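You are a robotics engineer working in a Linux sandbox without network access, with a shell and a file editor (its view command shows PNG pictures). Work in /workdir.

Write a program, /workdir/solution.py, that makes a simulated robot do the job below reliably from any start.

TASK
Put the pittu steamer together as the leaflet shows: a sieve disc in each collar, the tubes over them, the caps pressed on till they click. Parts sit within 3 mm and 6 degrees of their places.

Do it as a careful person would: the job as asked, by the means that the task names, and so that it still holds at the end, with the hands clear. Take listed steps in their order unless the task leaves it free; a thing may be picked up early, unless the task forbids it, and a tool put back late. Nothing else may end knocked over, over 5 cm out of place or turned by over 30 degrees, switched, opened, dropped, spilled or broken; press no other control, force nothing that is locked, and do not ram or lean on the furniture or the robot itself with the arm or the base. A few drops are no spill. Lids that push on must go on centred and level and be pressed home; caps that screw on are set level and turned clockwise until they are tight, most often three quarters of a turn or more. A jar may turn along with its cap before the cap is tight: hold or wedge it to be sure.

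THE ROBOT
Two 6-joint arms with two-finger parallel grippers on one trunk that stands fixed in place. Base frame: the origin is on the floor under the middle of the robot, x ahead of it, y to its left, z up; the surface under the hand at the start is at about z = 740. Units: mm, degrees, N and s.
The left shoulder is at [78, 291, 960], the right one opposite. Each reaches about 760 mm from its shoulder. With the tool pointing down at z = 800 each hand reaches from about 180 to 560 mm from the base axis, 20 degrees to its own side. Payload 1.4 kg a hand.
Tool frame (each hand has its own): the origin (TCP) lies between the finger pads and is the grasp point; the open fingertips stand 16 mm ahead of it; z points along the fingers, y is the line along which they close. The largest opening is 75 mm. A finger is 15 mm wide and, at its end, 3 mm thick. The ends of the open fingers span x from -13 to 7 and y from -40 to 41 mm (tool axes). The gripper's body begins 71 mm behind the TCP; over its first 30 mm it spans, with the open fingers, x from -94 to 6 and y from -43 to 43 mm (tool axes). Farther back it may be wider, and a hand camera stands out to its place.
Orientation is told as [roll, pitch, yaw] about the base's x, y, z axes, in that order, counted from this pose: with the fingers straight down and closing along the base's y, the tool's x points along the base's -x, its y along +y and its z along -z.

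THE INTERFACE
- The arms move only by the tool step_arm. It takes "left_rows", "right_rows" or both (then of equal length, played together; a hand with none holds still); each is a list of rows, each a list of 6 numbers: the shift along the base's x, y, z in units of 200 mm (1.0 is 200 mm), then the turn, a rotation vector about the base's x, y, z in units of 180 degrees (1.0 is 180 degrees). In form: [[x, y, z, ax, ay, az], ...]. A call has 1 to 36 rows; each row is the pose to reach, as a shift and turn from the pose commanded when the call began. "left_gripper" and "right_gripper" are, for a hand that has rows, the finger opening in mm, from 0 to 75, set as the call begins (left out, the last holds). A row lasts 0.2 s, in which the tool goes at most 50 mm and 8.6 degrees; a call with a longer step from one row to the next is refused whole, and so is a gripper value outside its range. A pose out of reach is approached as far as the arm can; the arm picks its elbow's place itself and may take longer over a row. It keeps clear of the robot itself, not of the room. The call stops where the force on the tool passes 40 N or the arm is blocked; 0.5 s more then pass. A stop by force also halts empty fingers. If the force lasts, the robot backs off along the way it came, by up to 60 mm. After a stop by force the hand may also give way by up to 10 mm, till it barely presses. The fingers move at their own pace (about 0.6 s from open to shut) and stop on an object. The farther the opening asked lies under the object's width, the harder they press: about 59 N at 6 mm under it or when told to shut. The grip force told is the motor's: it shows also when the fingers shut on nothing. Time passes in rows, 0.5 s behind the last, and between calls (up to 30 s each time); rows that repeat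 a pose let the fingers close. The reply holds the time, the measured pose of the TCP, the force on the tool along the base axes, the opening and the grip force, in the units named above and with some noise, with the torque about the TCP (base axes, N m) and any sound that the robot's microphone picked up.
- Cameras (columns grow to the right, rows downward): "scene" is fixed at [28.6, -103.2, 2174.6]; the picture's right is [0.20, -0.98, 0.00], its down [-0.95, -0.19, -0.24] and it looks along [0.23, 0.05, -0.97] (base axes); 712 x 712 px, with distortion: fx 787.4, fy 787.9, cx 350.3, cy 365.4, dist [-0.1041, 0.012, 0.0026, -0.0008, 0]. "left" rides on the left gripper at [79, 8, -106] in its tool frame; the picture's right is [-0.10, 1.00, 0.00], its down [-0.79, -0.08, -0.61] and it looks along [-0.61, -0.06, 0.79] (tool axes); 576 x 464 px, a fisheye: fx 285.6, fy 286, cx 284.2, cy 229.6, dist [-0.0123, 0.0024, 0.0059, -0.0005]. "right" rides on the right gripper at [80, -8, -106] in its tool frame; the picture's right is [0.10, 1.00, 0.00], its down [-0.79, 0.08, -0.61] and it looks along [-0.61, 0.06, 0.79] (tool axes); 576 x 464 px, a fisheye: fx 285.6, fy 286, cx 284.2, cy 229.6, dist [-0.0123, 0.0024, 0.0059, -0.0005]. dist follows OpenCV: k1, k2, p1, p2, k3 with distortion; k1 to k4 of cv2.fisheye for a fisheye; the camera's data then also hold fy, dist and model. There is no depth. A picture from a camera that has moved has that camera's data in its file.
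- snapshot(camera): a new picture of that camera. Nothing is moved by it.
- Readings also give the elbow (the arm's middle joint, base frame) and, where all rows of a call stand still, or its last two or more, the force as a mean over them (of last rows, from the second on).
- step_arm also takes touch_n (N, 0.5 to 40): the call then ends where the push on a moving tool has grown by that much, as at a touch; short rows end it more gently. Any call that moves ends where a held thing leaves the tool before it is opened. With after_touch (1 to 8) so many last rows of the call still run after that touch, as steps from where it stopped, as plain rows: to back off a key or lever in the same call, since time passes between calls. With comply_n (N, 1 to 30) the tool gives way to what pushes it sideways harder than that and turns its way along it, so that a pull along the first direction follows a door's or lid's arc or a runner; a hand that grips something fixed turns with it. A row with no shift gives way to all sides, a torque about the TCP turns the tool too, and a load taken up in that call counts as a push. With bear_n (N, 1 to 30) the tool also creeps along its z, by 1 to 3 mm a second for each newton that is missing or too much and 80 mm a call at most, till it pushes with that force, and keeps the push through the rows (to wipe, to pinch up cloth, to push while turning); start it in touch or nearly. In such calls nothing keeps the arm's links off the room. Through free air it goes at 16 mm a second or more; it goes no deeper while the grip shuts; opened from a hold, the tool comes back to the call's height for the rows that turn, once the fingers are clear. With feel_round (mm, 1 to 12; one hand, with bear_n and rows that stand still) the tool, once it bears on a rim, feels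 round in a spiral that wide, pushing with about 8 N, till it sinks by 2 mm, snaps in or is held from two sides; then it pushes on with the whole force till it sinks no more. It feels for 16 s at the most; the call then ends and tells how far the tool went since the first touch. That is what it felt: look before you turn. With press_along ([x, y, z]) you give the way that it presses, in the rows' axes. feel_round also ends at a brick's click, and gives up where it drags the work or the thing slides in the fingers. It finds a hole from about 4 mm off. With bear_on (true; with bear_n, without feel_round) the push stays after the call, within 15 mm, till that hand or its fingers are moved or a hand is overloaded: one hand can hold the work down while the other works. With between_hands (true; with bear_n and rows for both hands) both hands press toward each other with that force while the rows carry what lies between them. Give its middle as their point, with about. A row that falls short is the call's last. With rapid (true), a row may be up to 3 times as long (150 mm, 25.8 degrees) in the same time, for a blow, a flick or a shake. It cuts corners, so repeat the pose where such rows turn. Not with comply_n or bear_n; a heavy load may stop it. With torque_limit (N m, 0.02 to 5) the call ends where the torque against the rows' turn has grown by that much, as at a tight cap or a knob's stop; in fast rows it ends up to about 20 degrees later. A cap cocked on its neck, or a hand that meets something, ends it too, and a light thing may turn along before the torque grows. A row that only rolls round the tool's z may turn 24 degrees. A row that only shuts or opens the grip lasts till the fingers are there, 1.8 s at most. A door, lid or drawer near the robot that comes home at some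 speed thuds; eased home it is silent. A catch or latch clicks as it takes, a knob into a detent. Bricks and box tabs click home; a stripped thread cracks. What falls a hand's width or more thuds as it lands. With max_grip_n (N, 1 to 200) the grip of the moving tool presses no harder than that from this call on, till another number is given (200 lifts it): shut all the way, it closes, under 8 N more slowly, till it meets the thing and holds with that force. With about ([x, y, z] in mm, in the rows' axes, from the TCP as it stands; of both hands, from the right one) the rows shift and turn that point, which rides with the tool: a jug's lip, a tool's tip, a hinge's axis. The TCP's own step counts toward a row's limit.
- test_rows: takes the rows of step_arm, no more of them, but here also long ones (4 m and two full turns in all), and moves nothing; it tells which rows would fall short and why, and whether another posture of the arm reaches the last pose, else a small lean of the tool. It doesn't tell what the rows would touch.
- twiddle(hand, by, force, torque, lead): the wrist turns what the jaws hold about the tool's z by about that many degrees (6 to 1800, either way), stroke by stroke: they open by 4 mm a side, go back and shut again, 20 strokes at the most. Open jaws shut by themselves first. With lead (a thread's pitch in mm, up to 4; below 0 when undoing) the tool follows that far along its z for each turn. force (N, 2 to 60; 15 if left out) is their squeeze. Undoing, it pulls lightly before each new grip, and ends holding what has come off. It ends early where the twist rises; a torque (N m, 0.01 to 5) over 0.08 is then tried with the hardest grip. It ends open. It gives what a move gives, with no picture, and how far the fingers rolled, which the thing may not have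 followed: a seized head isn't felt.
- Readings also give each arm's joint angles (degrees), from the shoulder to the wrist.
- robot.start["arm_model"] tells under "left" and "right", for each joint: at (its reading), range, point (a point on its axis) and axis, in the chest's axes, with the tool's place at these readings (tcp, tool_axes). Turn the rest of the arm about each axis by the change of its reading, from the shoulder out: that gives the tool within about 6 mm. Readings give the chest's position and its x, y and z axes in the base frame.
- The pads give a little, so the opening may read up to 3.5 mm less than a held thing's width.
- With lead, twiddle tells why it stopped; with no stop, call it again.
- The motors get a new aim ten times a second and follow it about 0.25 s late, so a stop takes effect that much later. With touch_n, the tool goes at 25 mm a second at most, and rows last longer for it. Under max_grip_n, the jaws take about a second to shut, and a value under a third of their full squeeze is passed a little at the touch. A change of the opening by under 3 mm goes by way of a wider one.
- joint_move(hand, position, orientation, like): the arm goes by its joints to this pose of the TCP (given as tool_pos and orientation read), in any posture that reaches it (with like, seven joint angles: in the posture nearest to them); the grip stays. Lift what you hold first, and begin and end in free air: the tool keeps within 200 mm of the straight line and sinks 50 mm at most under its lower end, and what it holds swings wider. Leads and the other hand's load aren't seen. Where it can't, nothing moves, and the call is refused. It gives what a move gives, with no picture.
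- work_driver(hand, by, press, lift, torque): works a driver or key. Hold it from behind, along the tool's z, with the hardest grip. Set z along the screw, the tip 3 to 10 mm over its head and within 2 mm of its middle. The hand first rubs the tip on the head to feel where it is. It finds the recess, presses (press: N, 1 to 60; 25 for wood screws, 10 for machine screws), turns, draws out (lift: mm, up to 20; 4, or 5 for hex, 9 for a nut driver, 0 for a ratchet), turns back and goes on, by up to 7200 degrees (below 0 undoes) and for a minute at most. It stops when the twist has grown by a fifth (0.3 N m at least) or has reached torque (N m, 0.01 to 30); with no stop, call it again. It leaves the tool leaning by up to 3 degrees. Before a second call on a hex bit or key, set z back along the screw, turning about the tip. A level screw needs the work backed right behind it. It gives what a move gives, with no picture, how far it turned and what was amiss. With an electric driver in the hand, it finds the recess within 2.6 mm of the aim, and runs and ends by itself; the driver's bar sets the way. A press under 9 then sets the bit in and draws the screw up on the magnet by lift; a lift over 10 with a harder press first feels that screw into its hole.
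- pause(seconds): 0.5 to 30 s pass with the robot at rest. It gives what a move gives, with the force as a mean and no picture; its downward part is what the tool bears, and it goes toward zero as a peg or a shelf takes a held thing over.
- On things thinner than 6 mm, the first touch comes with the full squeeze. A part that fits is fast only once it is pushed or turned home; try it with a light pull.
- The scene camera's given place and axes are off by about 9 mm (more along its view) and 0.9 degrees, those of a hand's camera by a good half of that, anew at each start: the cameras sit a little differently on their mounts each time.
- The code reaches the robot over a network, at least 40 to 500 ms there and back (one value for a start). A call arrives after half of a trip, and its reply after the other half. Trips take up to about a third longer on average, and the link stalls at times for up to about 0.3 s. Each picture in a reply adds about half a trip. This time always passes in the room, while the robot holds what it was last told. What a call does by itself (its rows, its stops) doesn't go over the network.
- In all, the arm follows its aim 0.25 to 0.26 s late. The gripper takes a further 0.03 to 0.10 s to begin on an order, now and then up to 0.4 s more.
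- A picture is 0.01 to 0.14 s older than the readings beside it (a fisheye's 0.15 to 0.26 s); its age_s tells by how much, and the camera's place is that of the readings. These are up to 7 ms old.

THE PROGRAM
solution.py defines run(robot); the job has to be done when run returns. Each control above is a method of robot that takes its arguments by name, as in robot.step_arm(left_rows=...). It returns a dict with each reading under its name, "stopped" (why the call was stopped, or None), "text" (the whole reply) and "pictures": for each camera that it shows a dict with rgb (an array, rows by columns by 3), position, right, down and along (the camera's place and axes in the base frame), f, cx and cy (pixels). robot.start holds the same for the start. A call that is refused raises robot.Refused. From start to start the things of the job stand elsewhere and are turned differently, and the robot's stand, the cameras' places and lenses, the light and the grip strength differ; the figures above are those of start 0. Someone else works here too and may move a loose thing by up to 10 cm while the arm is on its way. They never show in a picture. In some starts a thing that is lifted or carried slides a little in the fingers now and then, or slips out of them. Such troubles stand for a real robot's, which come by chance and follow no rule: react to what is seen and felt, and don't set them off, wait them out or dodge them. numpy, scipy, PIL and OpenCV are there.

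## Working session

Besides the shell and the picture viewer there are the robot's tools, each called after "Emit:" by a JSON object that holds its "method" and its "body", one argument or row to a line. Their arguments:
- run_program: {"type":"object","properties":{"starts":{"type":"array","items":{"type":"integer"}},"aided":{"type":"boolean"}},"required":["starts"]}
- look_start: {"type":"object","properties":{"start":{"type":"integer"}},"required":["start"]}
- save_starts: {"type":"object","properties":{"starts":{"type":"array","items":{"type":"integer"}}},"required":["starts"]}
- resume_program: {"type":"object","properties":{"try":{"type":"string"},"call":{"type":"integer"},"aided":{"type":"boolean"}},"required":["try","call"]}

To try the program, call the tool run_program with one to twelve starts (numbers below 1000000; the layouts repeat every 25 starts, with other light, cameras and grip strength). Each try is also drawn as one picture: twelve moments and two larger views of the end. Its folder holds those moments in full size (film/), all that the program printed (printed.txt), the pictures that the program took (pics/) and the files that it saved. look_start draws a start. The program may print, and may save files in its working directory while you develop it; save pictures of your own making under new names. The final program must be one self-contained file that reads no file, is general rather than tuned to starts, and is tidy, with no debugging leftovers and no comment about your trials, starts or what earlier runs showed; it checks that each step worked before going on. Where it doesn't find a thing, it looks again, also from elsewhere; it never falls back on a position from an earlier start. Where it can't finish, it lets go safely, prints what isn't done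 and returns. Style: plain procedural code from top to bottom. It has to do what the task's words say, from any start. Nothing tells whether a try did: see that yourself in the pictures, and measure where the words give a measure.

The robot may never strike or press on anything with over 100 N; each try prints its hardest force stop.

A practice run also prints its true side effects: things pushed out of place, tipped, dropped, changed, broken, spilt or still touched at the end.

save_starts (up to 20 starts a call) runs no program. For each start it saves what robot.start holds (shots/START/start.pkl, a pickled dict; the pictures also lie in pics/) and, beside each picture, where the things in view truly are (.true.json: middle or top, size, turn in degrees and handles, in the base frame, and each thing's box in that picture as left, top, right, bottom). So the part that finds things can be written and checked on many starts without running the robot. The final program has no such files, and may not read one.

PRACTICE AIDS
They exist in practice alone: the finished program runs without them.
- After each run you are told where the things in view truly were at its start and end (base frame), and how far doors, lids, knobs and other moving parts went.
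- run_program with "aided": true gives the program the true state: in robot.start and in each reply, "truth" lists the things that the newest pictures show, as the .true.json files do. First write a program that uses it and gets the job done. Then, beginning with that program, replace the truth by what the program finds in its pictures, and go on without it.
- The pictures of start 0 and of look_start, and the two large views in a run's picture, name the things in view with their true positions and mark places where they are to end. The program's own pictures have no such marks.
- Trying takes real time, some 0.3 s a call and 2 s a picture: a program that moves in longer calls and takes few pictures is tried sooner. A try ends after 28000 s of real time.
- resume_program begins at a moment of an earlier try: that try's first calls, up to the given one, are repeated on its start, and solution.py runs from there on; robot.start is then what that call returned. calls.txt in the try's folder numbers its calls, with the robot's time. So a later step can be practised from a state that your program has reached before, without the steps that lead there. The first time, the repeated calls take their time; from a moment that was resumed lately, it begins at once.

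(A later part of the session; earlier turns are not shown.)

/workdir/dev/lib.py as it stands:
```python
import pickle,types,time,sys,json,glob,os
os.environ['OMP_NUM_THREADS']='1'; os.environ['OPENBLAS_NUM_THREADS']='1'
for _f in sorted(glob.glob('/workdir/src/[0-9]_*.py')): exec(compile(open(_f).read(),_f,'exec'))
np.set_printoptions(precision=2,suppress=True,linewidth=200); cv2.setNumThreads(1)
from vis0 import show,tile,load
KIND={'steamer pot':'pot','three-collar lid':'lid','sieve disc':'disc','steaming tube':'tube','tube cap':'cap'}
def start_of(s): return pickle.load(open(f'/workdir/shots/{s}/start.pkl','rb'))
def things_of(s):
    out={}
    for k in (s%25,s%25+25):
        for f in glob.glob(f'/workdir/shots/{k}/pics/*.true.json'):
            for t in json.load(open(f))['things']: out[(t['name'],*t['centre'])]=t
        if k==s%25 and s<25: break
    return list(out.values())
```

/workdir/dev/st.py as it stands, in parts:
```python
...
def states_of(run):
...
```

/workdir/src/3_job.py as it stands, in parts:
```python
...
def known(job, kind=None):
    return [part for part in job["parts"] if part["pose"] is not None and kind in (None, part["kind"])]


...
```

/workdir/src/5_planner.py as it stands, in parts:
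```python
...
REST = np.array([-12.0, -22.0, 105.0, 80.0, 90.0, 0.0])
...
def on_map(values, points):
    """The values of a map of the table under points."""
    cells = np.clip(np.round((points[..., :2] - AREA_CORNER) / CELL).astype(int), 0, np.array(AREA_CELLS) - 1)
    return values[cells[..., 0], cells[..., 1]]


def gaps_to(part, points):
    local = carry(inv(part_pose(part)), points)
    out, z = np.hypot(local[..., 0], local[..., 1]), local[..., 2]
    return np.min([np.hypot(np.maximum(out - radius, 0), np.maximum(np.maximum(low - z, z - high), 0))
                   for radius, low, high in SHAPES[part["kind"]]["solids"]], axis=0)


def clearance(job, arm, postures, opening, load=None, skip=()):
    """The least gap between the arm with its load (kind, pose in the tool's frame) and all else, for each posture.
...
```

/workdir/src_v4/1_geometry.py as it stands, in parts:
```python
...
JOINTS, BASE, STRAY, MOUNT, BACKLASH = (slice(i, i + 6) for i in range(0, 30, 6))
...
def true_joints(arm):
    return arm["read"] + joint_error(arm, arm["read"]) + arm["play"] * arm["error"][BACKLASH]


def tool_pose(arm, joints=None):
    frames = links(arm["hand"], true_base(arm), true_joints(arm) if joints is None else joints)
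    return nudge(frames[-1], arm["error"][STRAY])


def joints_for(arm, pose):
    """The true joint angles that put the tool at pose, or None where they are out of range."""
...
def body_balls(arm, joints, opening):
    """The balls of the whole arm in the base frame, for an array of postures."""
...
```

Emit:
{"method": "run_program", "body": {
  "starts": [316,22,19,9,103,2,101,446,441,423,414,418],
  "aided": true
}}

```text
start 316: the program ran to its end; ended at 1934 s after 607 calls; force stops 0; side effects: none; picture: runs/021_start316/film.png
truly, at the start (base frame, mm): steamer pot middle [502.0, -120.0, 781.0], turned 8.0 degrees; three-collar lid middle [533.0, 116.0, 753.0], turned -2.0 degrees; sieve disc middle [372.0, 273.0, 751.0], turned -13.0 degrees; steaming tube middle [360.0, -475.0, 802.0], turned -113.0 degrees; sieve disc middle [343.0, 63.0, 751.0], turned 150.0 degrees; steaming tube middle [535.0, -534.0, 802.0], turned -140.0 degrees; sieve disc middle [356.0, -48.0, 751.0], turned -98.0 degrees; steaming tube middle [307.0, -136.0, 802.0], turned 3.0 degrees; tube cap middle [551.0, -296.0, 755.0], turned -124.0 degrees; tube cap middle [341.0, -354.0, 755.0], turned -13.0 degrees; tube cap middle [258.0, -462.0, 755.0], turned 66.0 degrees; stove wick middle [310.0, -774.0, 774.0], turned -90.0 degrees; wide pierced sleeve middle [445.0, -695.0, 778.0], turned -90.0 degrees; stove wick middle [350.0, -774.0, 774.0], turned -90.0 degrees; stove wick middle [310.0, -810.0, 774.0], turned -90.0 degrees; stove wick middle [350.0, -810.0, 774.0], turned -90.0 degrees
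truly, at the end (base frame, mm): steamer pot middle [412.0, -44.0, 781.0], turned 21.0 degrees; three-collar lid middle [412.0, -45.0, 827.0], turned -25.0 degrees; steaming tube middle [360.0, -50.0, 887.0], turned 20.0 degrees; steaming tube middle [441.0, -88.0, 887.0], turned 0.0 degrees; steaming tube middle [433.0, 2.0, 887.0], turned 66.0 degrees; tube cap middle [441.0, -88.0, 953.0], turned -31.0 degrees; tube cap middle [433.0, 2.0, 953.0], turned 102.0 degrees; tube cap middle [360.0, -50.0, 953.0], turned -150.0 degrees
The steamer is put together.

start 22: the program ran to its end; ended at 868 s after 330 calls; force stops 0; side effects: none; picture: runs/021_start22/film.png
truly, at the start (base frame, mm): steamer pot middle [571.0, -41.0, 781.0], turned 95.0 degrees; three-collar lid middle [583.0, 260.0, 753.0], turned 88.0 degrees; sieve disc middle [425.0, 79.0, 751.0], turned -94.0 degrees; steaming tube middle [636.0, -256.0, 802.0], turned -34.0 degrees; sieve disc middle [384.0, -25.0, 751.0], turned 2.0 degrees; steaming tube middle [807.0, -377.0, 802.0], turned -115.0 degrees; sieve disc middle [404.0, 332.0, 751.0], turned -45.0 degrees; steaming tube middle [534.0, -271.0, 802.0], turned -18.0 degrees; tube cap middle [406.0, -176.0, 755.0], turned -156.0 degrees; tube cap middle [580.0, -372.0, 755.0], turned -105.0 degrees; tube cap middle [396.0, -313.0, 755.0], turned -15.0 degrees; stove wick middle [410.0, -674.0, 774.0], turned -90.0 degrees; stove wick middle [450.0, -674.0, 774.0], turned -90.0 degrees; stove wick middle [410.0, -710.0, 774.0], turned -90.0 degrees; stove wick middle [450.0, -710.0, 774.0], turned -90.0 degrees; wick block middle [430.0, -710.0, 753.0], turned -90.0 degrees
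truly, at the end (base frame, mm): steamer pot middle [465.0, -46.0, 781.0], turned 83.0 degrees; three-collar lid middle [466.0, -46.0, 827.0], turned 79.0 degrees; sieve disc middle [500.0, -8.0, 846.0], turned -57.0 degrees; steaming tube middle [483.0, -95.0, 887.0], turned 27.0 degrees; sieve disc middle [482.0, -95.0, 846.0], turned -13.0 degrees; steaming tube middle [415.0, -36.0, 887.0], turned -32.0 degrees; sieve disc middle [415.0, -36.0, 846.0], turned -93.0 degrees; steaming tube middle [499.0, -8.0, 887.0], turned 13.0 degrees; tube cap middle [415.0, -36.0, 953.0], turned -179.0 degrees; tube cap middle [483.0, -95.0, 953.0], turned -71.0 degrees; tube cap middle [499.0, -8.0, 953.0], turned 21.0 degrees
The steamer is put together.

start 19: the program ran to its end; ended at 823 s after 325 calls; force stops 0; side effects: none; picture: runs/021_start19/film.png
truly, at the start (base frame, mm): steamer pot middle [553.0, -152.0, 781.0], turned 168.0 degrees; three-collar lid middle [539.0, 113.0, 753.0], turned -76.0 degrees; sieve disc middle [388.0, 22.0, 751.0], turned 171.0 degrees; steaming tube middle [641.0, -312.0, 802.0], turned -85.0 degrees; sieve disc middle [353.0, -99.0, 751.0], turned -96.0 degrees; steaming tube middle [679.0, -428.0, 802.0], turned 166.0 degrees; sieve disc middle [358.0, 203.0, 751.0], turned 9.0 degrees; steaming tube middle [549.0, -455.0, 802.0], turned -113.0 degrees; tube cap middle [331.0, -217.0, 755.0], turned 108.0 degrees; tube cap middle [486.0, -324.0, 755.0], turned 115.0 degrees; tube cap middle [371.0, -524.0, 755.0], turned 44.0 degrees; stove wick middle [360.0, -774.0, 774.0], turned -90.0 degrees; stove wick middle [400.0, -774.0, 774.0], turned -90.0 degrees; wide pierced sleeve middle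 [495.0, -695.0, 778.0], turned -90.0 degrees; stove wick middle [360.0, -810.0, 774.0], turned -90.0 degrees; stove wick middle [400.0, -810.0, 774.0], turned -90.0 degrees
truly, at the end (base frame, mm): steamer pot middle [418.0, -104.0, 781.0], turned 179.0 degrees; three-collar lid middle [418.0, -105.0, 827.0], turned -128.0 degrees; steaming tube middle [458.0, -137.0, 887.0], turned 4.0 degrees; steaming tube middle [370.0, -124.0, 887.0], turned -152.0 degrees; sieve disc middle [370.0, -124.0, 846.0], turned -26.0 degrees; steaming tube middle [426.0, -53.0, 887.0], turned -61.0 degrees; tube cap middle [370.0, -124.0, 953.0], turned 80.0 degrees; tube cap middle [426.0, -53.0, 953.0], turned 152.0 degrees; tube cap middle [458.0, -137.0, 953.0], turned 102.0 degrees
The steamer is put together.

start 9: the program ran to its end; ended at 816 s after 322 calls; force stops 0; side effects: none; picture: runs/021_start9/film.png
truly, at the start (base frame, mm): steamer pot middle [609.0, -66.0, 781.0], turned -82.0 degrees; three-collar lid middle [608.0, 234.0, 753.0], turned -94.0 degrees; sieve disc middle [388.0, 47.0, 751.0], turned 133.0 degrees; steaming tube middle [566.0, -240.0, 802.0], turned 125.0 degrees; sieve disc middle [442.0, 261.0, 751.0], turned -3.0 degrees; steaming tube middle [744.0, -340.0, 802.0], turned -50.0 degrees; sieve disc middle [403.0, 380.0, 751.0], turned 26.0 degrees; steaming tube middle [673.0, -448.0, 802.0], turned 65.0 degrees; tube cap middle [390.0, -70.0, 755.0], turned -105.0 degrees; tube cap middle [457.0, -282.0, 755.0], turned -62.0 degrees; tube cap middle [486.0, -459.0, 755.0], turned 80.0 degrees; stove wick middle [410.0, -674.0, 774.0], turned -90.0 degrees; stove wick middle [450.0, -674.0, 774.0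], turned -90.0 degrees; stove wick middle [410.0, -710.0, 774.0], turned -90.0 degrees; wide pierced sleeve middle [545.0, -595.0, 778.0], turned -90.0 degrees; stove wick middle [450.0, -710.0, 774.0], turned -90.0 degrees
truly, at the end (base frame, mm): steamer pot middle [437.0, -77.0, 781.0], turned -93.0 degrees; three-collar lid middle [438.0, -78.0, 827.0], turned -105.0 degrees; sieve disc middle [489.0, -92.0, 846.0], turned 146.0 degrees; steaming tube middle [488.0, -91.0, 887.0], turned 145.0 degrees; sieve disc middle [402.0, -115.0, 846.0], turned -48.0 degrees; steaming tube middle [401.0, -114.0, 887.0], turned 21.0 degrees; sieve disc middle [425.0, -27.0, 846.0], turned -29.0 degrees; steaming tube middle [425.0, -27.0, 887.0], turned 75.0 degrees; tube cap middle [425.0, -27.0, 953.0], turned -104.0 degrees; tube cap middle [488.0, -91.0, 953.0], turned -38.0 degrees; tube cap middle [401.0, -114.0, 953.0], turned 128.0 degrees
The steamer is put together.

start 103: the program ran to its end; ended at 716 s after 289 calls; force stops 0; side effects: none; picture: runs/021_start103/film.png
truly, at the start (base frame, mm): steamer pot middle [504.0, -51.0, 781.0], turned 84.0 degrees; three-collar lid middle [481.0, 332.0, 753.0], turned 95.0 degrees; sieve disc middle [295.0, 159.0, 751.0], turned -50.0 degrees; steaming tube middle [520.0, -250.0, 802.0], turned -14.0 degrees; sieve disc middle [283.0, -8.0, 751.0], turned -178.0 degrees; steaming tube middle [421.0, -309.0, 802.0], turned 1.0 degrees; sieve disc middle [495.0, 169.0, 751.0], turned 121.0 degrees; steaming tube middle [535.0, -366.0, 802.0], turned -111.0 degrees; tube cap middle [335.0, -103.0, 755.0], turned 163.0 degrees; tube cap middle [427.0, -220.0, 755.0], turned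 -111.0 degrees; tube cap middle [298.0, -298.0, 755.0], turned 26.0 degrees
truly, at the end (base frame, mm): steamer pot middle [415.0, 8.0, 781.0], turned 96.0 degrees; three-collar lid middle [415.0, 8.0, 827.0], turned 81.0 degrees; sieve disc middle [433.0, -41.0, 846.0], turned -78.0 degrees; steaming tube middle [434.0, -41.0, 887.0], turned 55.0 degrees; sieve disc middle [364.0, 15.0, 846.0], turned -147.0 degrees; steaming tube middle [448.0, 47.0, 887.0], turned 44.0 degrees; sieve disc middle [448.0, 48.0, 846.0], turned 105.0 degrees; steaming tube middle [364.0, 16.0, 887.0], turned -57.0 degrees; tube cap middle [448.0, 47.0, 953.0], turned 149.0 degrees; tube cap middle [434.0, -41.0, 953.0], turned -89.0 degrees; tube cap middle [364.0, 16.0, 953.0], turned 32.0 degrees; wide pierced sleeve middle [445.0, -545.0, 778.0], turned -90.0 degrees; stove wick middle [310.0, -624.0, 774.0], turned -90.0 degrees; stove wick middle [350.0, -624.0, 774.0], turned -90.0 degrees; stove wick middle [310.0, -660.0, 774.0], turned -90.0 degrees; stove wick middle [350.0, -660.0, 774.0], turned -90.0 degrees
The steamer is put together.

start 2: the program ran to its end; ended at 776 s after 304 calls; force stops 0; side effects: none; picture: runs/021_start2/film.png
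truly, at the start (base frame, mm): steamer pot middle [543.0, 6.0, 781.0], turned -80.0 degrees; three-collar lid middle [521.0, 387.0, 753.0], turned -6.0 degrees; sieve disc middle [376.0, 355.0, 751.0], turned 170.0 degrees; steaming tube middle [570.0, -198.0, 802.0], turned -41.0 degrees; sieve disc middle [358.0, 463.0, 751.0], turned -177.0 degrees; steaming tube middle [527.0, -304.0, 802.0], turned 63.0 degrees; sieve disc middle [600.0, 164.0, 751.0], turned 99.0 degrees; steaming tube middle [739.0, -294.0, 802.0], turned -38.0 degrees; tube cap middle [322.0, 92.0, 755.0], turned 38.0 degrees; tube cap middle [446.0, -155.0, 755.0], turned -7.0 degrees; tube cap middle [316.0, -205.0, 755.0], turned 153.0 degrees; stove wick middle [360.0, -574.0, 774.0], turned -90.0 degrees; stove wick middle [400.0, -574.0, 774.0], turned -90.0 degrees; wide pierced sleeve middle [495.0, -495.0, 778.0], turned -90.0 degrees; stove wick middle [360.0, -610.0, 774.0], turned -90.0 degrees; stove wick middle [400.0, -610.0, 774.0], turned -90.0 degrees
truly, at the end (base frame, mm): steamer pot middle [405.0, -19.0, 781.0], turned -90.0 degrees; three-collar lid middle [405.0, -19.0, 827.0], turned -43.0 degrees; steaming tube middle [420.0, -69.0, 887.0], turned 25.0 degrees; steaming tube middle [440.0, 19.0, 887.0], turned 104.0 degrees; steaming tube middle [354.0, -8.0, 887.0], turned -61.0 degrees; tube cap middle [440.0, 19.0, 953.0], turned 60.0 degrees; tube cap middle [354.0, -8.0, 953.0], turned 18.0 degrees; tube cap middle [420.0, -69.0, 953.0], turned 165.0 degrees; stove wick middle [360.0, -574.0, 774.0], turned -90.0 degrees; stove wick middle [400.0, -574.0, 774.0], turned -90.0 degrees; wide pierced sleeve middle [495.0, -495.0, 778.0], turned -90.0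 degrees; stove wick middle [360.0, -610.0, 774.0], turned -90.0 degrees; stove wick middle [400.0, -610.0, 774.0], turned -90.0 degrees; wick block middle [380.0, -610.0, 753.0], turned -90.0 degrees; stove wick middle [360.0, -646.0, 774.0], turned -90.0 degrees; stove wick middle [400.0, -646.0, 774.0], turned -90.0 degrees
The steamer is put together.

start 101: the program ran to its end; ended at 728 s after 299 calls; force stops 0; side effects: none; picture: runs/021_start101/film.png
truly, at the start (base frame, mm): steamer pot middle [533.0, -38.0, 781.0], turned -91.0 degrees; three-collar lid middle [562.0, 203.0, 753.0], turned -74.0 degrees; sieve disc middle [331.0, 266.0, 751.0], turned 176.0 degrees; steaming tube middle [469.0, -432.0, 802.0], turned -169.0 degrees; sieve disc middle [357.0, 77.0, 751.0], turned -169.0 degrees; steaming tube middle [664.0, -230.0, 802.0], turned -155.0 degrees; sieve disc middle [407.0, 248.0, 751.0], turned -101.0 degrees; steaming tube middle [368.0, -194.0, 802.0], turned 105.0 degrees; tube cap middle [523.0, -188.0, 755.0], turned -102.0 degrees; tube cap middle [558.0, -324.0, 755.0], turned 79.0 degrees; tube cap middle [376.0, -421.0, 755.0], turned -96.0 degrees; stove wick middle [360.0, -674.0, 774.0], turned -90.0 degrees; stove wick middle [400.0, -674.0, 774.0], turned -90.0 degrees; wide pierced sleeve middle [495.0, -595.0, 778.0], turned -90.0 degrees; stove wick middle [360.0, -710.0, 774.0], turned -90.0 degrees; stove wick middle [400.0, -710.0, 774.0], turned -90.0 degrees
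truly, at the end (base frame, mm): steamer pot middle [400.0, -59.0, 781.0], turned -81.0 degrees; three-collar lid middle [400.0, -59.0, 827.0], turned -107.0 degrees; sieve disc middle [388.0, -8.0, 846.0], turned 140.0 degrees; steaming tube middle [449.0, -74.0, 887.0], turned -121.0 degrees; sieve disc middle [450.0, -75.0, 846.0], turned -152.0 degrees; steaming tube middle [388.0, -9.0, 887.0], turned 172.0 degrees; sieve disc middle [362.0, -95.0, 846.0], turned -152.0 degrees; steaming tube middle [361.0, -95.0, 887.0], turned 79.0 degrees; tube cap middle [449.0, -74.0, 953.0], turned -86.0 degrees; tube cap middle [361.0, -95.0, 953.0], turned 116.0 degrees; tube cap middle [388.0, -9.0, 953.0], turned -33.0 degrees; wide pierced sleeve middle [495.0, -595.0, 778.0], turned -90.0 degrees; stove wick middle [360.0, -674.0, 774.0], turned -90.0 degrees
The steamer is put together.

start 446: the program ran to its end; ended at 914 s after 333 calls; force stops 0; side effects: none; picture: runs/021_start446/film.png
truly, at the start (base frame, mm): steamer pot middle [556.0, 62.0, 781.0], turned -91.0 degrees; three-collar lid middle [555.0, 328.0, 753.0], turned -85.0 degrees; sieve disc middle [323.0, 342.0, 751.0], turned 3.0 degrees; steaming tube middle [608.0, -202.0, 802.0], turned 135.0 degrees; sieve disc middle [347.0, -6.0, 751.0], turned 153.0 degrees; steaming tube middle [754.0, -252.0, 802.0], turned -174.0 degrees; sieve disc middle [406.0, 361.0, 751.0], turned 152.0 degrees; steaming tube middle [473.0, -230.0, 802.0], turned 92.0 degrees; tube cap middle [364.0, -168.0, 755.0], turned -41.0 degrees; tube cap middle [369.0, 193.0, 755.0], turned 49.0 degrees; tube cap middle [549.0, -88.0, 755.0], turned 79.0 degrees; stove wick middle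 [360.0, -574.0, 774.0], turned -90.0 degrees; stove wick middle [400.0, -574.0, 774.0], turned -90.0 degrees; stove wick middle [360.0, -610.0, 774.0], turned -90.0 degrees; wide pierced sleeve middle [495.0, -495.0, 778.0], turned -90.0 degrees; stove wick middle [400.0, -610.0, 774.0], turned -90.0 degrees
truly, at the end (base frame, mm): steamer pot middle [397.0, 3.0, 781.0], turned -106.0 degrees; three-collar lid middle [398.0, 3.0, 827.0], turned -101.0 degrees; steaming tube middle [381.0, 53.0, 887.0], turned 173.0 degrees; steaming tube middle [364.0, -37.0, 887.0], turned 143.0 degrees; steaming tube middle [448.0, -8.0, 887.0], turned 120.0 degrees; tube cap middle [448.0, -8.0, 953.0], turned -27.0 degrees; tube cap middle [381.0, 53.0, 953.0], turned 30.0 degrees; tube cap middle [364.0, -37.0, 953.0], turned 97.0 degrees; stove wick middle [360.0, -574.0, 774.0], turned -90.0 degrees; stove wick middle [400.0, -574.0, 774.0], turned -90.0 degrees; wide pierced sleeve middle [495.0, -495.0, 778.0], turned -90.0 degrees; stove wick middle [360.0, -610.0, 774.0], turned -90.0 degrees; stove wick middle [400.0, -610.0, 774.0], turned -90.0 degrees; wick block middle [380.0, -610.0, 753.0], turned -90.0 degrees; stove wick middle [360.0, -646.0, 774.0], turned -90.0 degrees; stove wick middle [400.0, -646.0, 774.0], turned -90.0 degrees
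The steamer is put together.

start 441: the program ran to its end; ended at 779 s after 314 calls; force stops 0; side effects: none; picture: runs/021_start441/film.png
truly, at the start (base frame, mm): steamer pot middle [502.0, -120.0, 781.0], turned 8.0 degrees; three-collar lid middle [533.0, 116.0, 753.0], turned -2.0 degrees; sieve disc middle [372.0, 273.0, 751.0], turned -13.0 degrees; steaming tube middle [360.0, -475.0, 802.0], turned -113.0 degrees; sieve disc middle [343.0, 63.0, 751.0], turned 150.0 degrees; steaming tube middle [535.0, -534.0, 802.0], turned -140.0 degrees; sieve disc middle [356.0, -48.0, 751.0], turned -98.0 degrees; steaming tube middle [307.0, -136.0, 802.0], turned 3.0 degrees; tube cap middle [551.0, -296.0, 755.0], turned -124.0 degrees; tube cap middle [341.0, -354.0, 755.0], turned -13.0 degrees; tube cap middle [258.0, -462.0, 755.0], turned 66.0 degrees; stove wick middle [310.0, -774.0, 774.0], turned -90.0 degrees; wide pierced sleeve middle [445.0, -695.0, 778.0], turned -90.0 degrees; stove wick middle [350.0, -774.0, 774.0], turned -90.0 degrees; stove wick middle [310.0, -810.0, 774.0], turned -90.0 degrees; stove wick middle [350.0, -810.0, 774.0], turned -90.0 degrees
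truly, at the end (base frame, mm): steamer pot middle [416.0, -45.0, 781.0], turned 25.0 degrees; three-collar lid middle [417.0, -46.0, 827.0], turned -44.0 degrees; steaming tube middle [430.0, -97.0, 887.0], turned -14.0 degrees; sieve disc middle [367.0, -33.0, 846.0], turned 143.0 degrees; steaming tube middle [366.0, -33.0, 887.0], turned -72.0 degrees; sieve disc middle [431.0, -97.0, 846.0], turned -69.0 degrees; steaming tube middle [453.0, -9.0, 887.0], turned 67.0 degrees; tube cap middle [453.0, -9.0, 953.0], turned -88.0 degrees; tube cap middle [430.0, -97.0, 953.0], turned 26.0 degrees; tube cap middle [366.0, -33.0, 953.0], turned -173.0 degrees
The steamer is put together.

start 423: the program ran to its end; ended at 679 s after 285 calls; force stops 0; side effects: none; picture: runs/021_start423/film.png
truly, at the start (base frame, mm): steamer pot middle [515.0, 66.0, 781.0], turned -91.0 degrees; three-collar lid middle [513.0, 324.0, 753.0], turned 166.0 degrees; sieve disc middle [321.0, -9.0, 751.0], turned 117.0 degrees; steaming tube middle [523.0, -130.0, 802.0], turned -42.0 degrees; sieve disc middle [329.0, 360.0, 751.0], turned -38.0 degrees; steaming tube middle [620.0, -220.0, 802.0], turned -82.0 degrees; sieve disc middle [304.0, 187.0, 751.0], turned 158.0 degrees; steaming tube middle [323.0, -399.0, 802.0], turned 159.0 degrees; tube cap middle [409.0, -123.0, 755.0], turned 172.0 degrees; tube cap middle [390.0, -253.0, 755.0], turned 83.0 degrees; tube cap middle [572.0, -344.0, 755.0], turned -25.0 degrees; stove wick middle [310.0, -574.0, 774.0], turned -90.0 degrees; stove wick middle [350.0, -574.0, 774.0], turned -90.0 degrees; stove wick middle [310.0, -610.0, 774.0], turned -90.0 degrees; wide pierced sleeve middle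 [445.0, -495.0, 778.0], turned -90.0 degrees; stove wick middle [350.0, -610.0, 774.0], turned -90.0 degrees
truly, at the end (base frame, mm): steamer pot middle [445.0, 21.0, 781.0], turned -99.0 degrees; three-collar lid middle [444.0, 21.0, 827.0], turned 144.0 degrees; sieve disc middle [414.0, -21.0, 846.0], turned 107.0 degrees; steaming tube middle [495.0, 15.0, 887.0], turned -30.0 degrees; sieve disc middle [423.0, 68.0, 846.0], turned -83.0 degrees; steaming tube middle [414.0, -21.0, 887.0], turned -38.0 degrees; sieve disc middle [496.0, 16.0, 846.0], turned 130.0 degrees; steaming tube middle [423.0, 68.0, 887.0], turned -135.0 degrees; tube cap middle [414.0, -21.0, 953.0], turned -176.0 degrees; tube cap middle [423.0, 68.0, 953.0], turned 121.0 degrees; tube cap middle [495.0, 15.0, 953.0], turned 16.0 degrees; stove wick middle [310.0, -574.0, 774.0], turned -90.0 degrees; wide pierced sleeve middle [445.0, -495.0, 778.0], turned -90.0 degrees; stove wick middle [350.0, -574.0, 774.0], turned -90.0 degrees; stove wick middle [310.0, -610.0, 774.0], turned -90.0 degrees; stove wick middle [350.0, -610.0, 774.0], turned -90.0 degrees
The steamer is put together.

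start 414: the program ran to its end; ended at 811 s after 320 calls; force stops 0; side effects: none; picture: runs/021_start414/film.png
truly, at the start (base frame, mm): steamer pot middle [629.0, 14.0, 781.0], turned -96.0 degrees; three-collar lid middle [652.0, 247.0, 753.0], turned -2.0 degrees; sieve disc middle [437.0, -280.0, 751.0], turned 172.0 degrees; steaming tube middle [639.0, -260.0, 802.0], turned 57.0 degrees; sieve disc middle [494.0, 213.0, 751.0], turned -169.0 degrees; steaming tube middle [775.0, -295.0, 802.0], turned -36.0 degrees; sieve disc middle [473.0, 299.0, 751.0], turned -146.0 degrees; steaming tube middle [528.0, -321.0, 802.0], turned 173.0 degrees; tube cap middle [447.0, -20.0, 755.0], turned 19.0 degrees; tube cap middle [488.0, -171.0, 755.0], turned -41.0 degrees; tube cap middle [435.0, -362.0, 755.0], turned -158.0 degrees; stove wick middle [460.0, -624.0, 774.0], turned -90.0 degrees; stove wick middle [460.0, -660.0, 774.0], turned -90.0 degrees; stove wick middle [500.0, -624.0, 774.0], turned -90.0 degrees; stove wick middle [460.0, -696.0, 774.0], turned -90.0 degrees; wick block middle [480.0, -660.0, 753.0], turned -90.0 degrees
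truly, at the end (base frame, mm): steamer pot middle [480.0, -33.0, 781.0], turned -90.0 degrees; three-collar lid middle [480.0, -34.0, 827.0], turned -38.0 degrees; steaming tube middle [499.0, -83.0, 887.0], turned 98.0 degrees; steaming tube middle [429.0, -26.0, 887.0], turned -36.0 degrees; steaming tube middle [513.0, 7.0, 887.0], turned -150.0 degrees; tube cap middle [429.0, -26.0, 953.0], turned 20.0 degrees; tube cap middle [513.0, 7.0, 953.0], turned -88.0 degrees; tube cap middle [499.0, -83.0, 953.0], turned -122.0 degrees
The steamer is put together.

start 418: the program ran to its end; ended at 869 s after 358 calls; force stops 0; side effects: none; picture: runs/021_start418/film.png
truly, at the start (base frame, mm): steamer pot middle [625.0, -85.0, 781.0], turned 89.0 degrees; three-collar lid middle [581.0, 196.0, 753.0], turned -81.0 degrees; sieve disc middle [396.0, -296.0, 751.0], turned 91.0 degrees; steaming tube middle [520.0, -283.0, 802.0], turned -157.0 degrees; sieve disc middle [398.0, 316.0, 751.0], turned -88.0 degrees; steaming tube middle [762.0, -379.0, 802.0], turned 0.0 degrees; sieve disc middle [486.0, 10.0, 751.0], turned -91.0 degrees; steaming tube middle [577.0, -473.0, 802.0], turned 173.0 degrees; tube cap middle [463.0, -88.0, 755.0], turned -111.0 degrees; tube cap middle [371.0, -84.0, 755.0], turned -73.0 degrees; tube cap middle [471.0, -424.0, 755.0], turned 122.0 degrees; stove wick middle [410.0, -724.0, 774.0], turned -90.0 degrees; stove wick middle [450.0, -724.0, 774.0], turned -90.0 degrees; stove wick middle [410.0, -760.0, 774.0], turned -90.0 degrees; stove wick middle [450.0, -760.0, 774.0], turned -90.0 degrees; wick block middle [430.0, -760.0, 753.0], turned -90.0 degrees
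truly, at the end (base frame, mm): steamer pot middle [440.0, 42.0, 781.0], turned 93.0 degrees; three-collar lid middle [441.0, 42.0, 827.0], turned -155.0 degrees; steaming tube middle [462.0, -5.0, 887.0], turned -83.0 degrees; steaming tube middle [389.0, 45.0, 887.0], turned 93.0 degrees; steaming tube middle [470.0, 85.0, 887.0], turned -125.0 degrees; tube cap middle [470.0, 85.0, 953.0], turned -95.0 degrees; tube cap middle [462.0, -5.0, 953.0], turned -92.0 degrees; tube cap middle [389.0, 45.0, 953.0], turned -174.0 degrees
The steamer is put together.
```

```bash
cd /workdir; cat > tools/sum.sh <<'E'
#!/bin/bash
# sum.sh NNN : short digest of a batch
for d in /workdir/runs/$1_*; do echo "== $(basename $d) taps $(grep -c tapped $d/dev.txt) plans $(grep -c PLAN $d/dev.txt) $(tail -1 $d/dev.txt | cut -c1-24) $(grep -oE '[a-z]+\* q[0-9.]+ s[0-9]+' $d/dev.txt | awk '{s=substr($3,2)+0; if (s>60) printf "%s%s ", $1,$3}')"; grep -E "FAILED|LOST|GIVENUP|follow|STOPPED|refused|none|Error|\* MISSED|hunted" $d/dev.txt | grep -vE '^\[(8|18) ' | cut -c1-130 | head -${2:-12}; done
E
tools/sum.sh 021 8; grep -E "PLAN|FAILED|LOST|hunted|found|GIVENUP" runs/021_start316/dev.txt | cut -c1-120
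```

```text
== 021_start101 taps 10 plans 11 [299 727] cpu 69.6557626 
== 021_start103 taps 10 plans 11 [289 716] cpu 68.8286893 
== 021_start19 taps 10 plans 12 [325 822] cpu 74.9598308 
== 021_start2 taps 10 plans 12 [304 776] cpu 74.0789977 tube*s391 
== 021_start22 taps 10 plans 13 [330 867] cpu 72.9436051 
== 021_start316 taps 10 plans 39 [607 1933] cpu 255.38937 
[189 528] FAILED tube
[218 623] FAILED tube
[239 701] FAILED tube
[289 869] FAILED cap
[316 955] FAILED cap
[339 1035] FAILED cap
[363 1118] FAILED cap
[387 1203] FAILED cap
== 021_start414 taps 10 plans 13 [320 810] cpu 69.1195346 
== 021_start418 taps 10 plans 14 [358 869] cpu 73.1325512 
== 021_start423 taps 10 plans 11 [285 678] cpu 69.7759902 
== 021_start441 taps 10 plans 12 [314 779] cpu 82.4557165 
== 021_start446 taps 10 plans 13 [333 914] cpu 73.6663678 
== 021_start9 taps 10 plans 13 [322 816] cpu 75.6608195 
[6 6] found scene lid [534. 126.] 0.8
[6 6] found scene pot [ 506. -110.] 0.94
[6 6] found scene cap [ 350. -342.] 0.95
[6 6] found scene cap [ 562. -282.] 0.94
[6 6] found scene disc [354.  74.] 0.86
[6 6] found scene disc [382. 282.] 0.85
[6 6] found scene disc [366. -38.] 0.81
[6 6] found scene tube [ 550. -522.] 0.53
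[6 6] found scene tube [ 322. -126.] 0.46
[20 68] found right tube [ 362. -478.] 0.59
[25 84] found right cap [ 258. -462.] 0.9
[27 90] PLAN disc [357. -48.] -> [490. 290. 740.] left lean 18 yaw -1 cost 22 6
[45 138] PLAN pot [ 503. -121.] -> [414. -46. 740.] right lean 18 yaw 36 cost 15 14
[65 194] PLAN lid [535. 116.] -> [413. -44. 814.] left lean 18 yaw -24 cost 14 10
[90 253] PLAN disc [373. 273.] -> [434.   2. 835.] left lean 18 yaw -39 cost 13 1
[113 314] PLAN disc [488. 289.] -> [443. -88. 835.] left lean 33 yaw -45 cost 14 4
[136 375] PLAN disc [344.  63.] -> [361. -51. 835.] left lean 39 yaw -49 cost 22 6
[158 436] PLAN tube [ 307. -136.] -> [434.   1. 824.] left lean 26 yaw -39 cost 26 2
[179 495] PLAN tube [ 535. -534.] -> [390. 310. 740.] right lean 68 yaw 42 cost 55 18
[189 528] FAILED tube
[191 545] PLAN tube [ 165. -322.] -> [443. -88. 824.] right lean 68 yaw 94 cost 140 140
[210 599] PLAN tube [ 360. -476.] -> [390. 310. 740.] right lean 60 yaw 62 cost 64 27
[218 623] FAILED tube
[220 636] PLAN tube [ 173. -325.] -> [ 470. -430.  740.] right lean 60 yaw 2 cost 18 15
[231 674] PLAN tube [ 474. -432.] -> [390. 310. 740.] right lean 68 yaw 42 cost 63 18
[239 701] FAILED tube
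[241 716] PLAN tube [ 163. -321.] -> [ 470. -430.  740.] right lean 68 yaw 22 cost 24 20
[252 753] PLAN tube [ 474. -433.] -> [360. -51. 824.] right lean 75 yaw 80 cost 225 193
[280 839] PLAN cap [ 552. -297.] -> [390. 310. 740.] right lean 52 yaw 62 cost 69 32
[289 869] FAILED cap
[291 882] PLAN cap [ 232. -336.] -> [442. -89. 939.] right lean 52 yaw 94 cost 92 88
[307 926] PLAN cap [ 340. -355.] -> [390. 310. 740.] right lean 52 yaw 62 cost 78 32
[316 955] FAILED cap
[318 966] PLAN cap [ 234. -337.] -> [ 490. -310.  740.] right lean 52 yaw -1 cost 13 13
[330 1006] PLAN cap [ 258. -462.] -> [390. 310. 740.] right lean 52 yaw 62 cost 79 32
[339 1035] FAILED cap
[341 1046] PLAN cap [ 232. -336.] -> [ 470. -430.  740.] right lean 52 yaw -18 cost 18 15
[353 1086] PLAN cap [ 474. -432.] -> [390. 310. 740.] right lean 52 yaw 62 cost 89 32
[363 1118] FAILED cap
[365 1131] PLAN cap [ 233. -336.] -> [ 470. -430.  740.] right lean 52 yaw -18 cost 19 16
[377 1171] PLAN cap [ 493. -310.] -> [390. 310. 740.] right lean 52 yaw 62 cost 89 32
[387 1203] FAILED cap
[389 1216] PLAN cap [ 233. -337.] -> [ 490. -310.  740.] right lean 52 yaw -1 cost 17 17
[401 1256] PLAN cap [ 474. -430.] -> [390. 310. 740.] right lean 52 yaw 62 cost 109 32
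[411 1287] FAILED cap
[413 1300] PLAN cap [ 231. -336.] -> [ 470. -430.  740.] right lean 52 yaw -18 cost 20 17
[425 1340] PLAN cap [ 492. -311.] -> [390. 310. 740.] right lean 52 yaw 62 cost 109 32
[434 1368] FAILED cap
[436 1381] PLAN cap [ 233. -337.] -> [ 490. -310.  740.] right lean 52 yaw -1 cost 17 17
[448 1421] PLAN cap [ 474. -430.] -> [390. 310. 740.] right lean 52 yaw 62 cost 129 32
[458 1452] FAILED cap
[460 1465] PLAN cap [ 232. -337.] -> [ 470. -430.  740.] right lean 52 yaw -18 cost 20 17
[472 1505] PLAN cap [ 493. -309.] -> [390. 310. 740.] right lean 52 yaw 62 cost 129 32
[481 1534] FAILED cap
[483 1548] PLAN cap [ 231. -337.] -> [ 490. -310.  740.] right lean 52 yaw -1 cost 18 17
[495 1587] PLAN cap [ 474. -430.] -> [390. 310. 740.] right lean 52 yaw 62 cost 149 32
[504 1616] FAILED cap
[506 1629] PLAN cap [ 233. -337.] -> [ 470. -430.  740.] right lean 52 yaw -18 cost 20 16
[518 1668] PLAN cap [ 493. -310.] -> [390. 310. 740.] right lean 52 yaw 62 cost 149 32
[527 1695] FAILED cap
[529 1708] PLAN cap [ 232. -337.] -> [ 490. -310.  740.] right lean 52 yaw -1 cost 18 17
[541 1748] PLAN none
[561 1804] PLAN cap [ 494. -310.] -> [433.   2. 938.] right lean 26 yaw 39 cost 30 3
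[585 1870] PLAN cap [ 472. -430.] -> [361. -51. 938.] right lean 18 yaw 40 cost 27 1
```

```bash
cd /workdir && sed -n '/\[179 495\] PLAN/,/\[191 545\] PLAN/p' runs/021_start316/dev.txt | cut -c1-160; python - <<'E'
import cv2,numpy as np,glob
d='runs/021_start316/'
print(sorted(glob.glob(d+'o0[0-2]*')))
a=[cv2.resize(cv2.imread(d+f'o{n}.jpg'),(612,612)) for n in ('023','179')]
m=cv2.resize(cv2.imread(d+'map.png'),(908,500)); 
top=np.hstack(a); bot=np.zeros((500,1224,3),np.uint8); bot[:,:908]=m
cv2.imwrite('view/a.png',np.vstack([top,bot]))
E
```

```text
[179 495] PLAN tube [ 535. -534.] -> [390. 310. 740.] right lean 68 yaw 42 cost 55 18
[179 495]   route 2 896 15 19
[181 514]   glide r 35 push [-1.  1.  1. -1. -1. -1.] miss [ 0.09 -0.09 -0.03 -0.22  0.02 -0.01]
[182 514]   look r tube q0.56 s4 (0 -0 1 t0)
[183 520]   glide r 16 push [-1.  1. -1.  1. -1. -1.] miss [ 0.07 -0.08  0.25  0.6  -0.11  0.04]
[184 520]   look r tube q0.58 s2 (-0 -1 1 t0)
[184 520]   settle 0 [ 2.79 -1.81  3.83] 0.89
[185 523]   glide r 2 push [ 0.  0. -1. -1.  0.  0.] miss [ 0.   -0.04  0.19 -0.07 -0.13 -0.01]
[185 523]   settle 1 [ 0.11 -1.18  0.33] 0.23
[186 525]   gripped 53.1 [-0.14  0.87 -0.16  0.04 -0.07  0.1 ]
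[187 528]   glide r 8 push [ 0.5 -1.  -1.   1.   0.4  0.2] miss [-0.12  0.31  0.03  0.38 -0.01  0.  ]
[188 528]   look r tube* q0.64 s0 t1.3 (-0 -1 1 t1)
[188 528]   route 4 1041707 28 309
[189 528]   look r tube* q0.66 s5 t1.7 (-0 -1 0 t1)
[189 528] FAILED tube
[189 528]   route 2 756 16 7
[190 545]   glide r 32 push [ 1. -1. -1.  1. -1. -1.] miss [ 0.02 -0.28  0.06 -0.35  0.08 -0.05]
[191 545]   look s 
[191 545]   hole 0.76
[191 545]   hole 0.55
[191 545] PLAN tube [ 165. -322.] -> [443. -88. 824.] right lean 68 yaw 94 cost 140 140
['runs/021_start316/o008.jpg', 'runs/021_start316/o010.jpg', 'runs/021_start316/o012.jpg', 'runs/021_start316/o013.jpg', 'runs/021_start316/o015.jpg', 'runs/021_start316/o018.jpg', 'runs/021_start316/o020.jpg', 'runs/021_start316/o022.jpg', 'runs/021_start316/o023.jpg', 'runs/021_start316/o025.jpg', 'runs/021_start316/o027.jpg']
```

View /workdir/view/a.png

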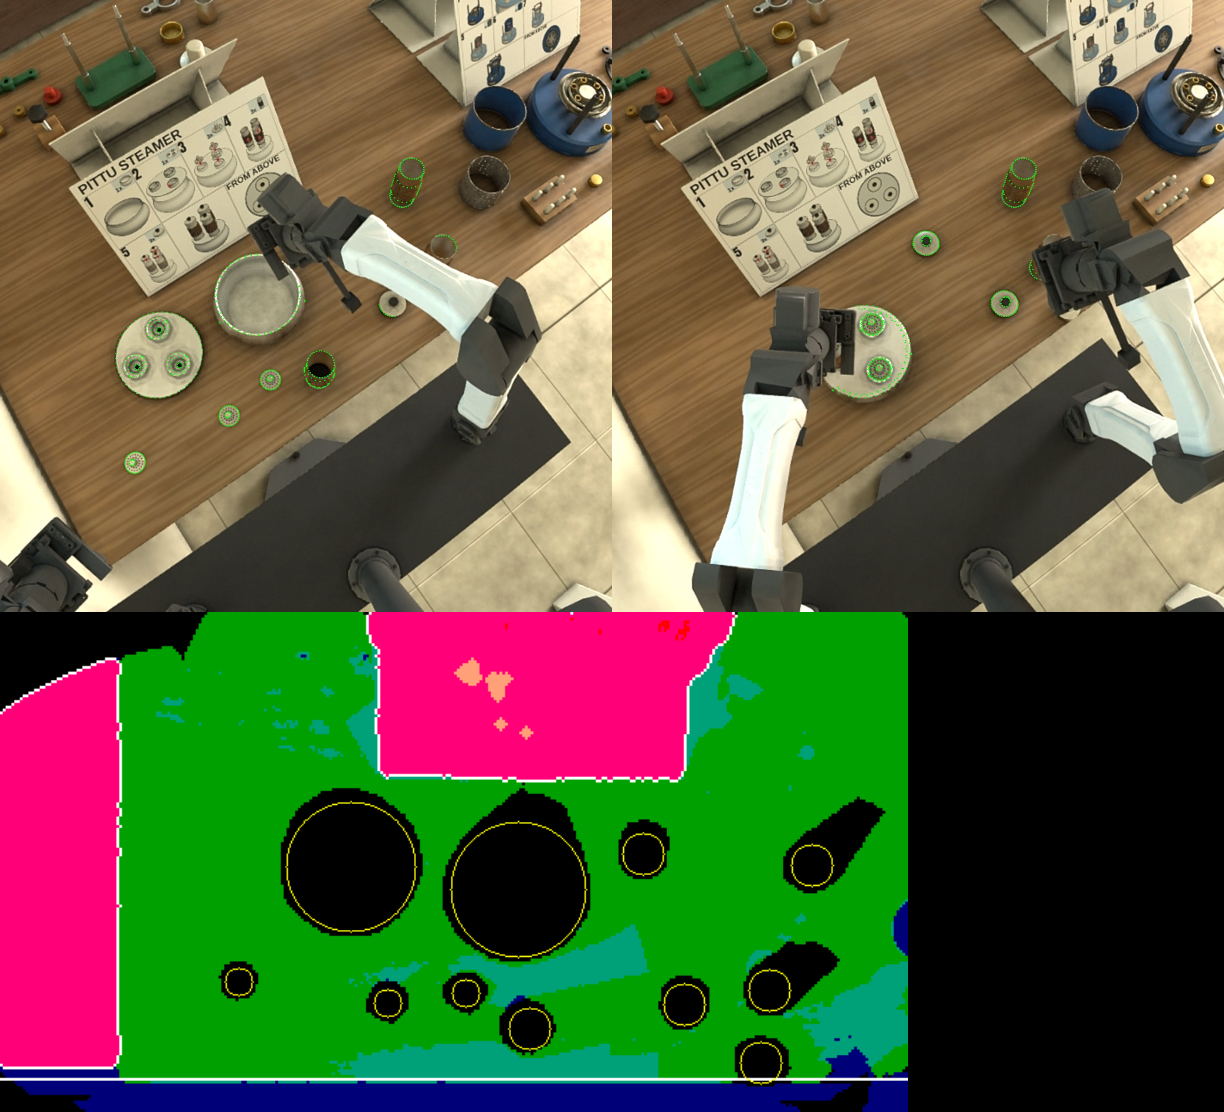

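```bash
cd /workdir && sed -n '/\[158 436\] PLAN/,/\[179 495\] PLAN/p' runs/021_start316/dev.txt | cut -c1-160 | tail -12; grep -c "route . 10.....\b" runs/02[01]*/dev.txt | grep -v ':0'; sed -n '/\[541 1748\] PLAN/,/\[561 1804\] PLAN/p' runs/021_start316/dev.txt | cut -c1-160 | head -14
cd dev; cat > t19.py <<'E'
from st import *
s=[s for s in states_of('021_start316') if s['i']==179][0]; job=s['job']; job['ignored']=[]; arm=job['arms']['left']
q=true_joints(arm); print(q,tool_pose(arm)[:3,3], arm['opening'])
for name,j in (('now',q),('rest',REST)):
    c,r=body_balls(arm,j[None],75); print(name,clearance(job,arm,j[None],75),(on_map(job['room'],c)-r).min(),[(p['kind'],round((gaps_to(p,c)-r).min(),1)) for p in known(job) if (gaps_to(p,c)-r).min()<40])
print(joints_for(arm,tool_pose(arm,REST)), arm['error'][JOINTS])
E
python t19.py
```

```text
[171 478]   line 2 [ 0.34 -0.41] gap 9.6 tilt 0.84 0.75
[172 482]   glide l 9 push [0. 1. 0. 0. 0. 0.] miss [ 0.01 -0.39 -0.13  0.01 -0.08 -0.1 ]
[172 482]   tapped [0. 0.] [-1.4   0.91  9.87]
[173 485]   glide l 7 push [ 0.1  1.   1.  -1.   0.   0.1] miss [-0.09 -0.21 -0.25  0.26 -0.    0.02]
[174 487]   pushed 5 [-1.41  1.46 -0.74] False
[177 495]   glide l 12 push [-1.  -1.  -1.   1.  -0.7 -1. ] miss [ 0.03 -0.42  0.29 -0.56  0.01  0.04]
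[178 495]   look l lid q0.87 s1 (1 -1 0 t0) | tube MISSED q0.23 s0 (-0 -1 0 t0)
[178 495]   sits tube [-0.35  0.43  0.53  0.05 -0.02  0.  ]
[179 495]   look s 
[179 495]   hole 0.73
[179 495]   hole 0.55
[179 495] PLAN tube [ 535. -534.] -> [390. 310. 740.] right lean 68 yaw 42 cost 55 18
runs/020_start304/dev.txt:1
runs/020_start306/dev.txt:1
runs/020_start307/dev.txt:3
runs/020_start312/dev.txt:2
runs/020_start318/dev.txt:1
runs/020_start320/dev.txt:2
runs/020_start324/dev.txt:1
runs/021_start101/dev.txt:3
runs/021_start103/dev.txt:3
runs/021_start19/dev.txt:2
runs/021_start22/dev.txt:2
runs/021_start316/dev.txt:15
runs/021_start414/dev.txt:1
runs/021_start418/dev.txt:1
runs/021_start423/dev.txt:3
runs/021_start441/dev.txt:1
runs/021_start446/dev.txt:1
[541 1748] PLAN none
[542 1748]   look s 
[542 1748]   route 2 502 12 3
[543 1759]   glide l 17 push [-1. -1.  1.  1. -1. -1.] miss [-0.01 -0.21 -0.04 -0.33 -0.06 -0.06]
[544 1759]   look l 
[544 1759]   route 1 238 10 1
[545 1764]   glide l 10 push [-1.  1.  1. -1.  1.  1.] miss [-0.01  0.36 -0.13  0.34  0.03 -0.04]
[546 1764]   look l 
[546 1764]   route 1 273 16 1
[547 1769]   glide l 12 push [ 1.  1. -1. -1.  1.  1.] miss [ 0.01  0.14 -0.41  0.27  0.25  0.12]
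[548 1769]   look l 
[549 1769]   look s 
[549 1769]   route 1 387 12 1
[550 1776]   glide l 17 push [-1. -1.  1.  1. -1. -1.] miss [ 0.08 -0.32 -0.3  -0.04  0.26  0.12]
[37.3  27.34 73.19 53.84 89.31 -0.93] [405.7   23.98 980.56] 74.9
now [24.43] 139.95404834715026 [('tube', np.float64(24.4))]
rest [77.54] 39.0 []
None [-0.06  0.67 -0.4  -4.06 -0.07  0.84]
```

```bash
cd /workdir && grep -cE "route . [0-9]{7}" runs/02[01]*/dev.txt | grep -v ':0'; for f in 013_start22 014_start19 014_start9 015_start10 015_start101 015_start103 015_start2 016_start13; do echo "== $f"; grep -B4 "LOST" runs/$f/dev.txt | cut -c1-170; done
```

```text
runs/021_start316/dev.txt:14
== 013_start22
left_grip_force: 0.0
left_joint angles: [-12.1, -23.7, 0.0, 105.1, 81.5, 90.9, -1.7]
left_elbow: [-25.3, 283.2, 1199
[399 1027]   glide r 7 push [-0.  -1.   0.9  1.  -0.  -0. ] miss [ 0.09 -1.12  1.28 -1.92  0.02  0.03]
[399 1027]   LOST from the hand tube 0.0
== 014_start19
rig
[50 142]   glide r 18 push [ 1. -1.  1. -1.  1. -1.] miss [-0.31 -0.75 -2.03 -1.07 -1.33  1.04]
[51 142]   look r pot* MISSED q0.22 s4 t4.3 (-42 34 59 t0)
[52 142]   look r pot* MISSED q0.25 s4 t4.3 (-42 34 59 t0)
[52 142]   LOST from the hand pot 0.0
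--
[184 480]   glide r 7 push [ 0.1 -1.  -1.   1.   0.   0.1] miss [-0.04 -0.06 -0.39 -0.16 -0.16  0.07]
[185 480]   look r tube* q0.40 s17 t1.7 (-4 -5 36 t1)
[185 480]   route 2 905 22 27
[186 489]   glide r 28 push [ 1.   1.   1.  -1.   0.3  1. ] miss [ 0.09 -2.07 -0.72  2.41 -0.12  0.4 ]
[186 489]   LOST from the hand tube 52.9
== 014_start9
left_joint angles: [29.4, 48.6, 0.0, 51.7, 53.2, 86.7, -10.6]
left_elbow: [251.3, 194.8, 1135.9]
rig
[67 184]   glide l 22 push [ 1. -1.  1. -1.  1.  1.] miss [-20.01  -0.87  -5.14   4.15  -5.15 -14.58]
[67 184]   LOST from the hand lid 0.0
== 015_start10
left_grip_force: 0.1
left_joint angles: [-11.2, -24.1, 0.0, 105.3, 80.0, 92.3, 4.0]
left_elbow: [-26.9, 285.6, 1202.9]
[608 1533]   glide r 42 push [-1.  1. -1. -1. -1. -1.] miss [  1.36 -49.33  78.08 -29.83   1.1    1.1 ]
[608 1533]   LOST from the hand cap 0.0
== 015_start101
left_joint angles: [-11.7, -23.0, 0.0, 105.0, 82.6, 92.6, 1.6]
left_elbow: [-23.1, 280.0, 1203.1]
ri
[399 956]   glide r 25 push [ 1.   1.  -1.  -1.   0.5  1. ] miss [-29.46  -2.34  12.3  -11.86  -0.2   -0.93]
[399 956]   LOST from the hand cap 0.0
== 015_start103
left_joint angles: [-12.0, -23.1, 0.0, 104.9, 76.6, 91.5, -3.8]
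left_elbow: [-21.5, 283.2, 1201.7]
r
[30 101]   glide r 8 push [-1.  -1.  -1.   1.  -0.3 -0.9] miss [-0.03 -2.2  -1.35 -0.91  2.34 -1.33]
[30 101]   LOST from the hand pot 0.0
== 015_start2
left_joint angles: [24.9, 42.5, 0.0, 57.7, 61.9, 86.0, -8.5]
left_elbow: [236.8, 218.8, 1153.3]
rig
[50 149]   glide l 25 push [ 1. -1.  1. -1.  1.  1.] miss [-11.31   0.42  -9.36   6.51  -1.84  -2.74]
[50 149]   LOST from the hand lid 0.0
== 016_start13
left_grip_force: 0.1
left_joint angles: [-12.5, -23.8, 0.0, 105.3, 78.3, 89.0, -0.6]
left_elbow: [-24.8, 279.4, 1199.9]
[80 249]   glide r 7 push [-0.1 -1.  -1.   1.  -0.  -0.1] miss [ 0.06  0.13 -0.21  0.52  0.13  0.05]
[80 249]   LOST from the hand cap 0.1
```

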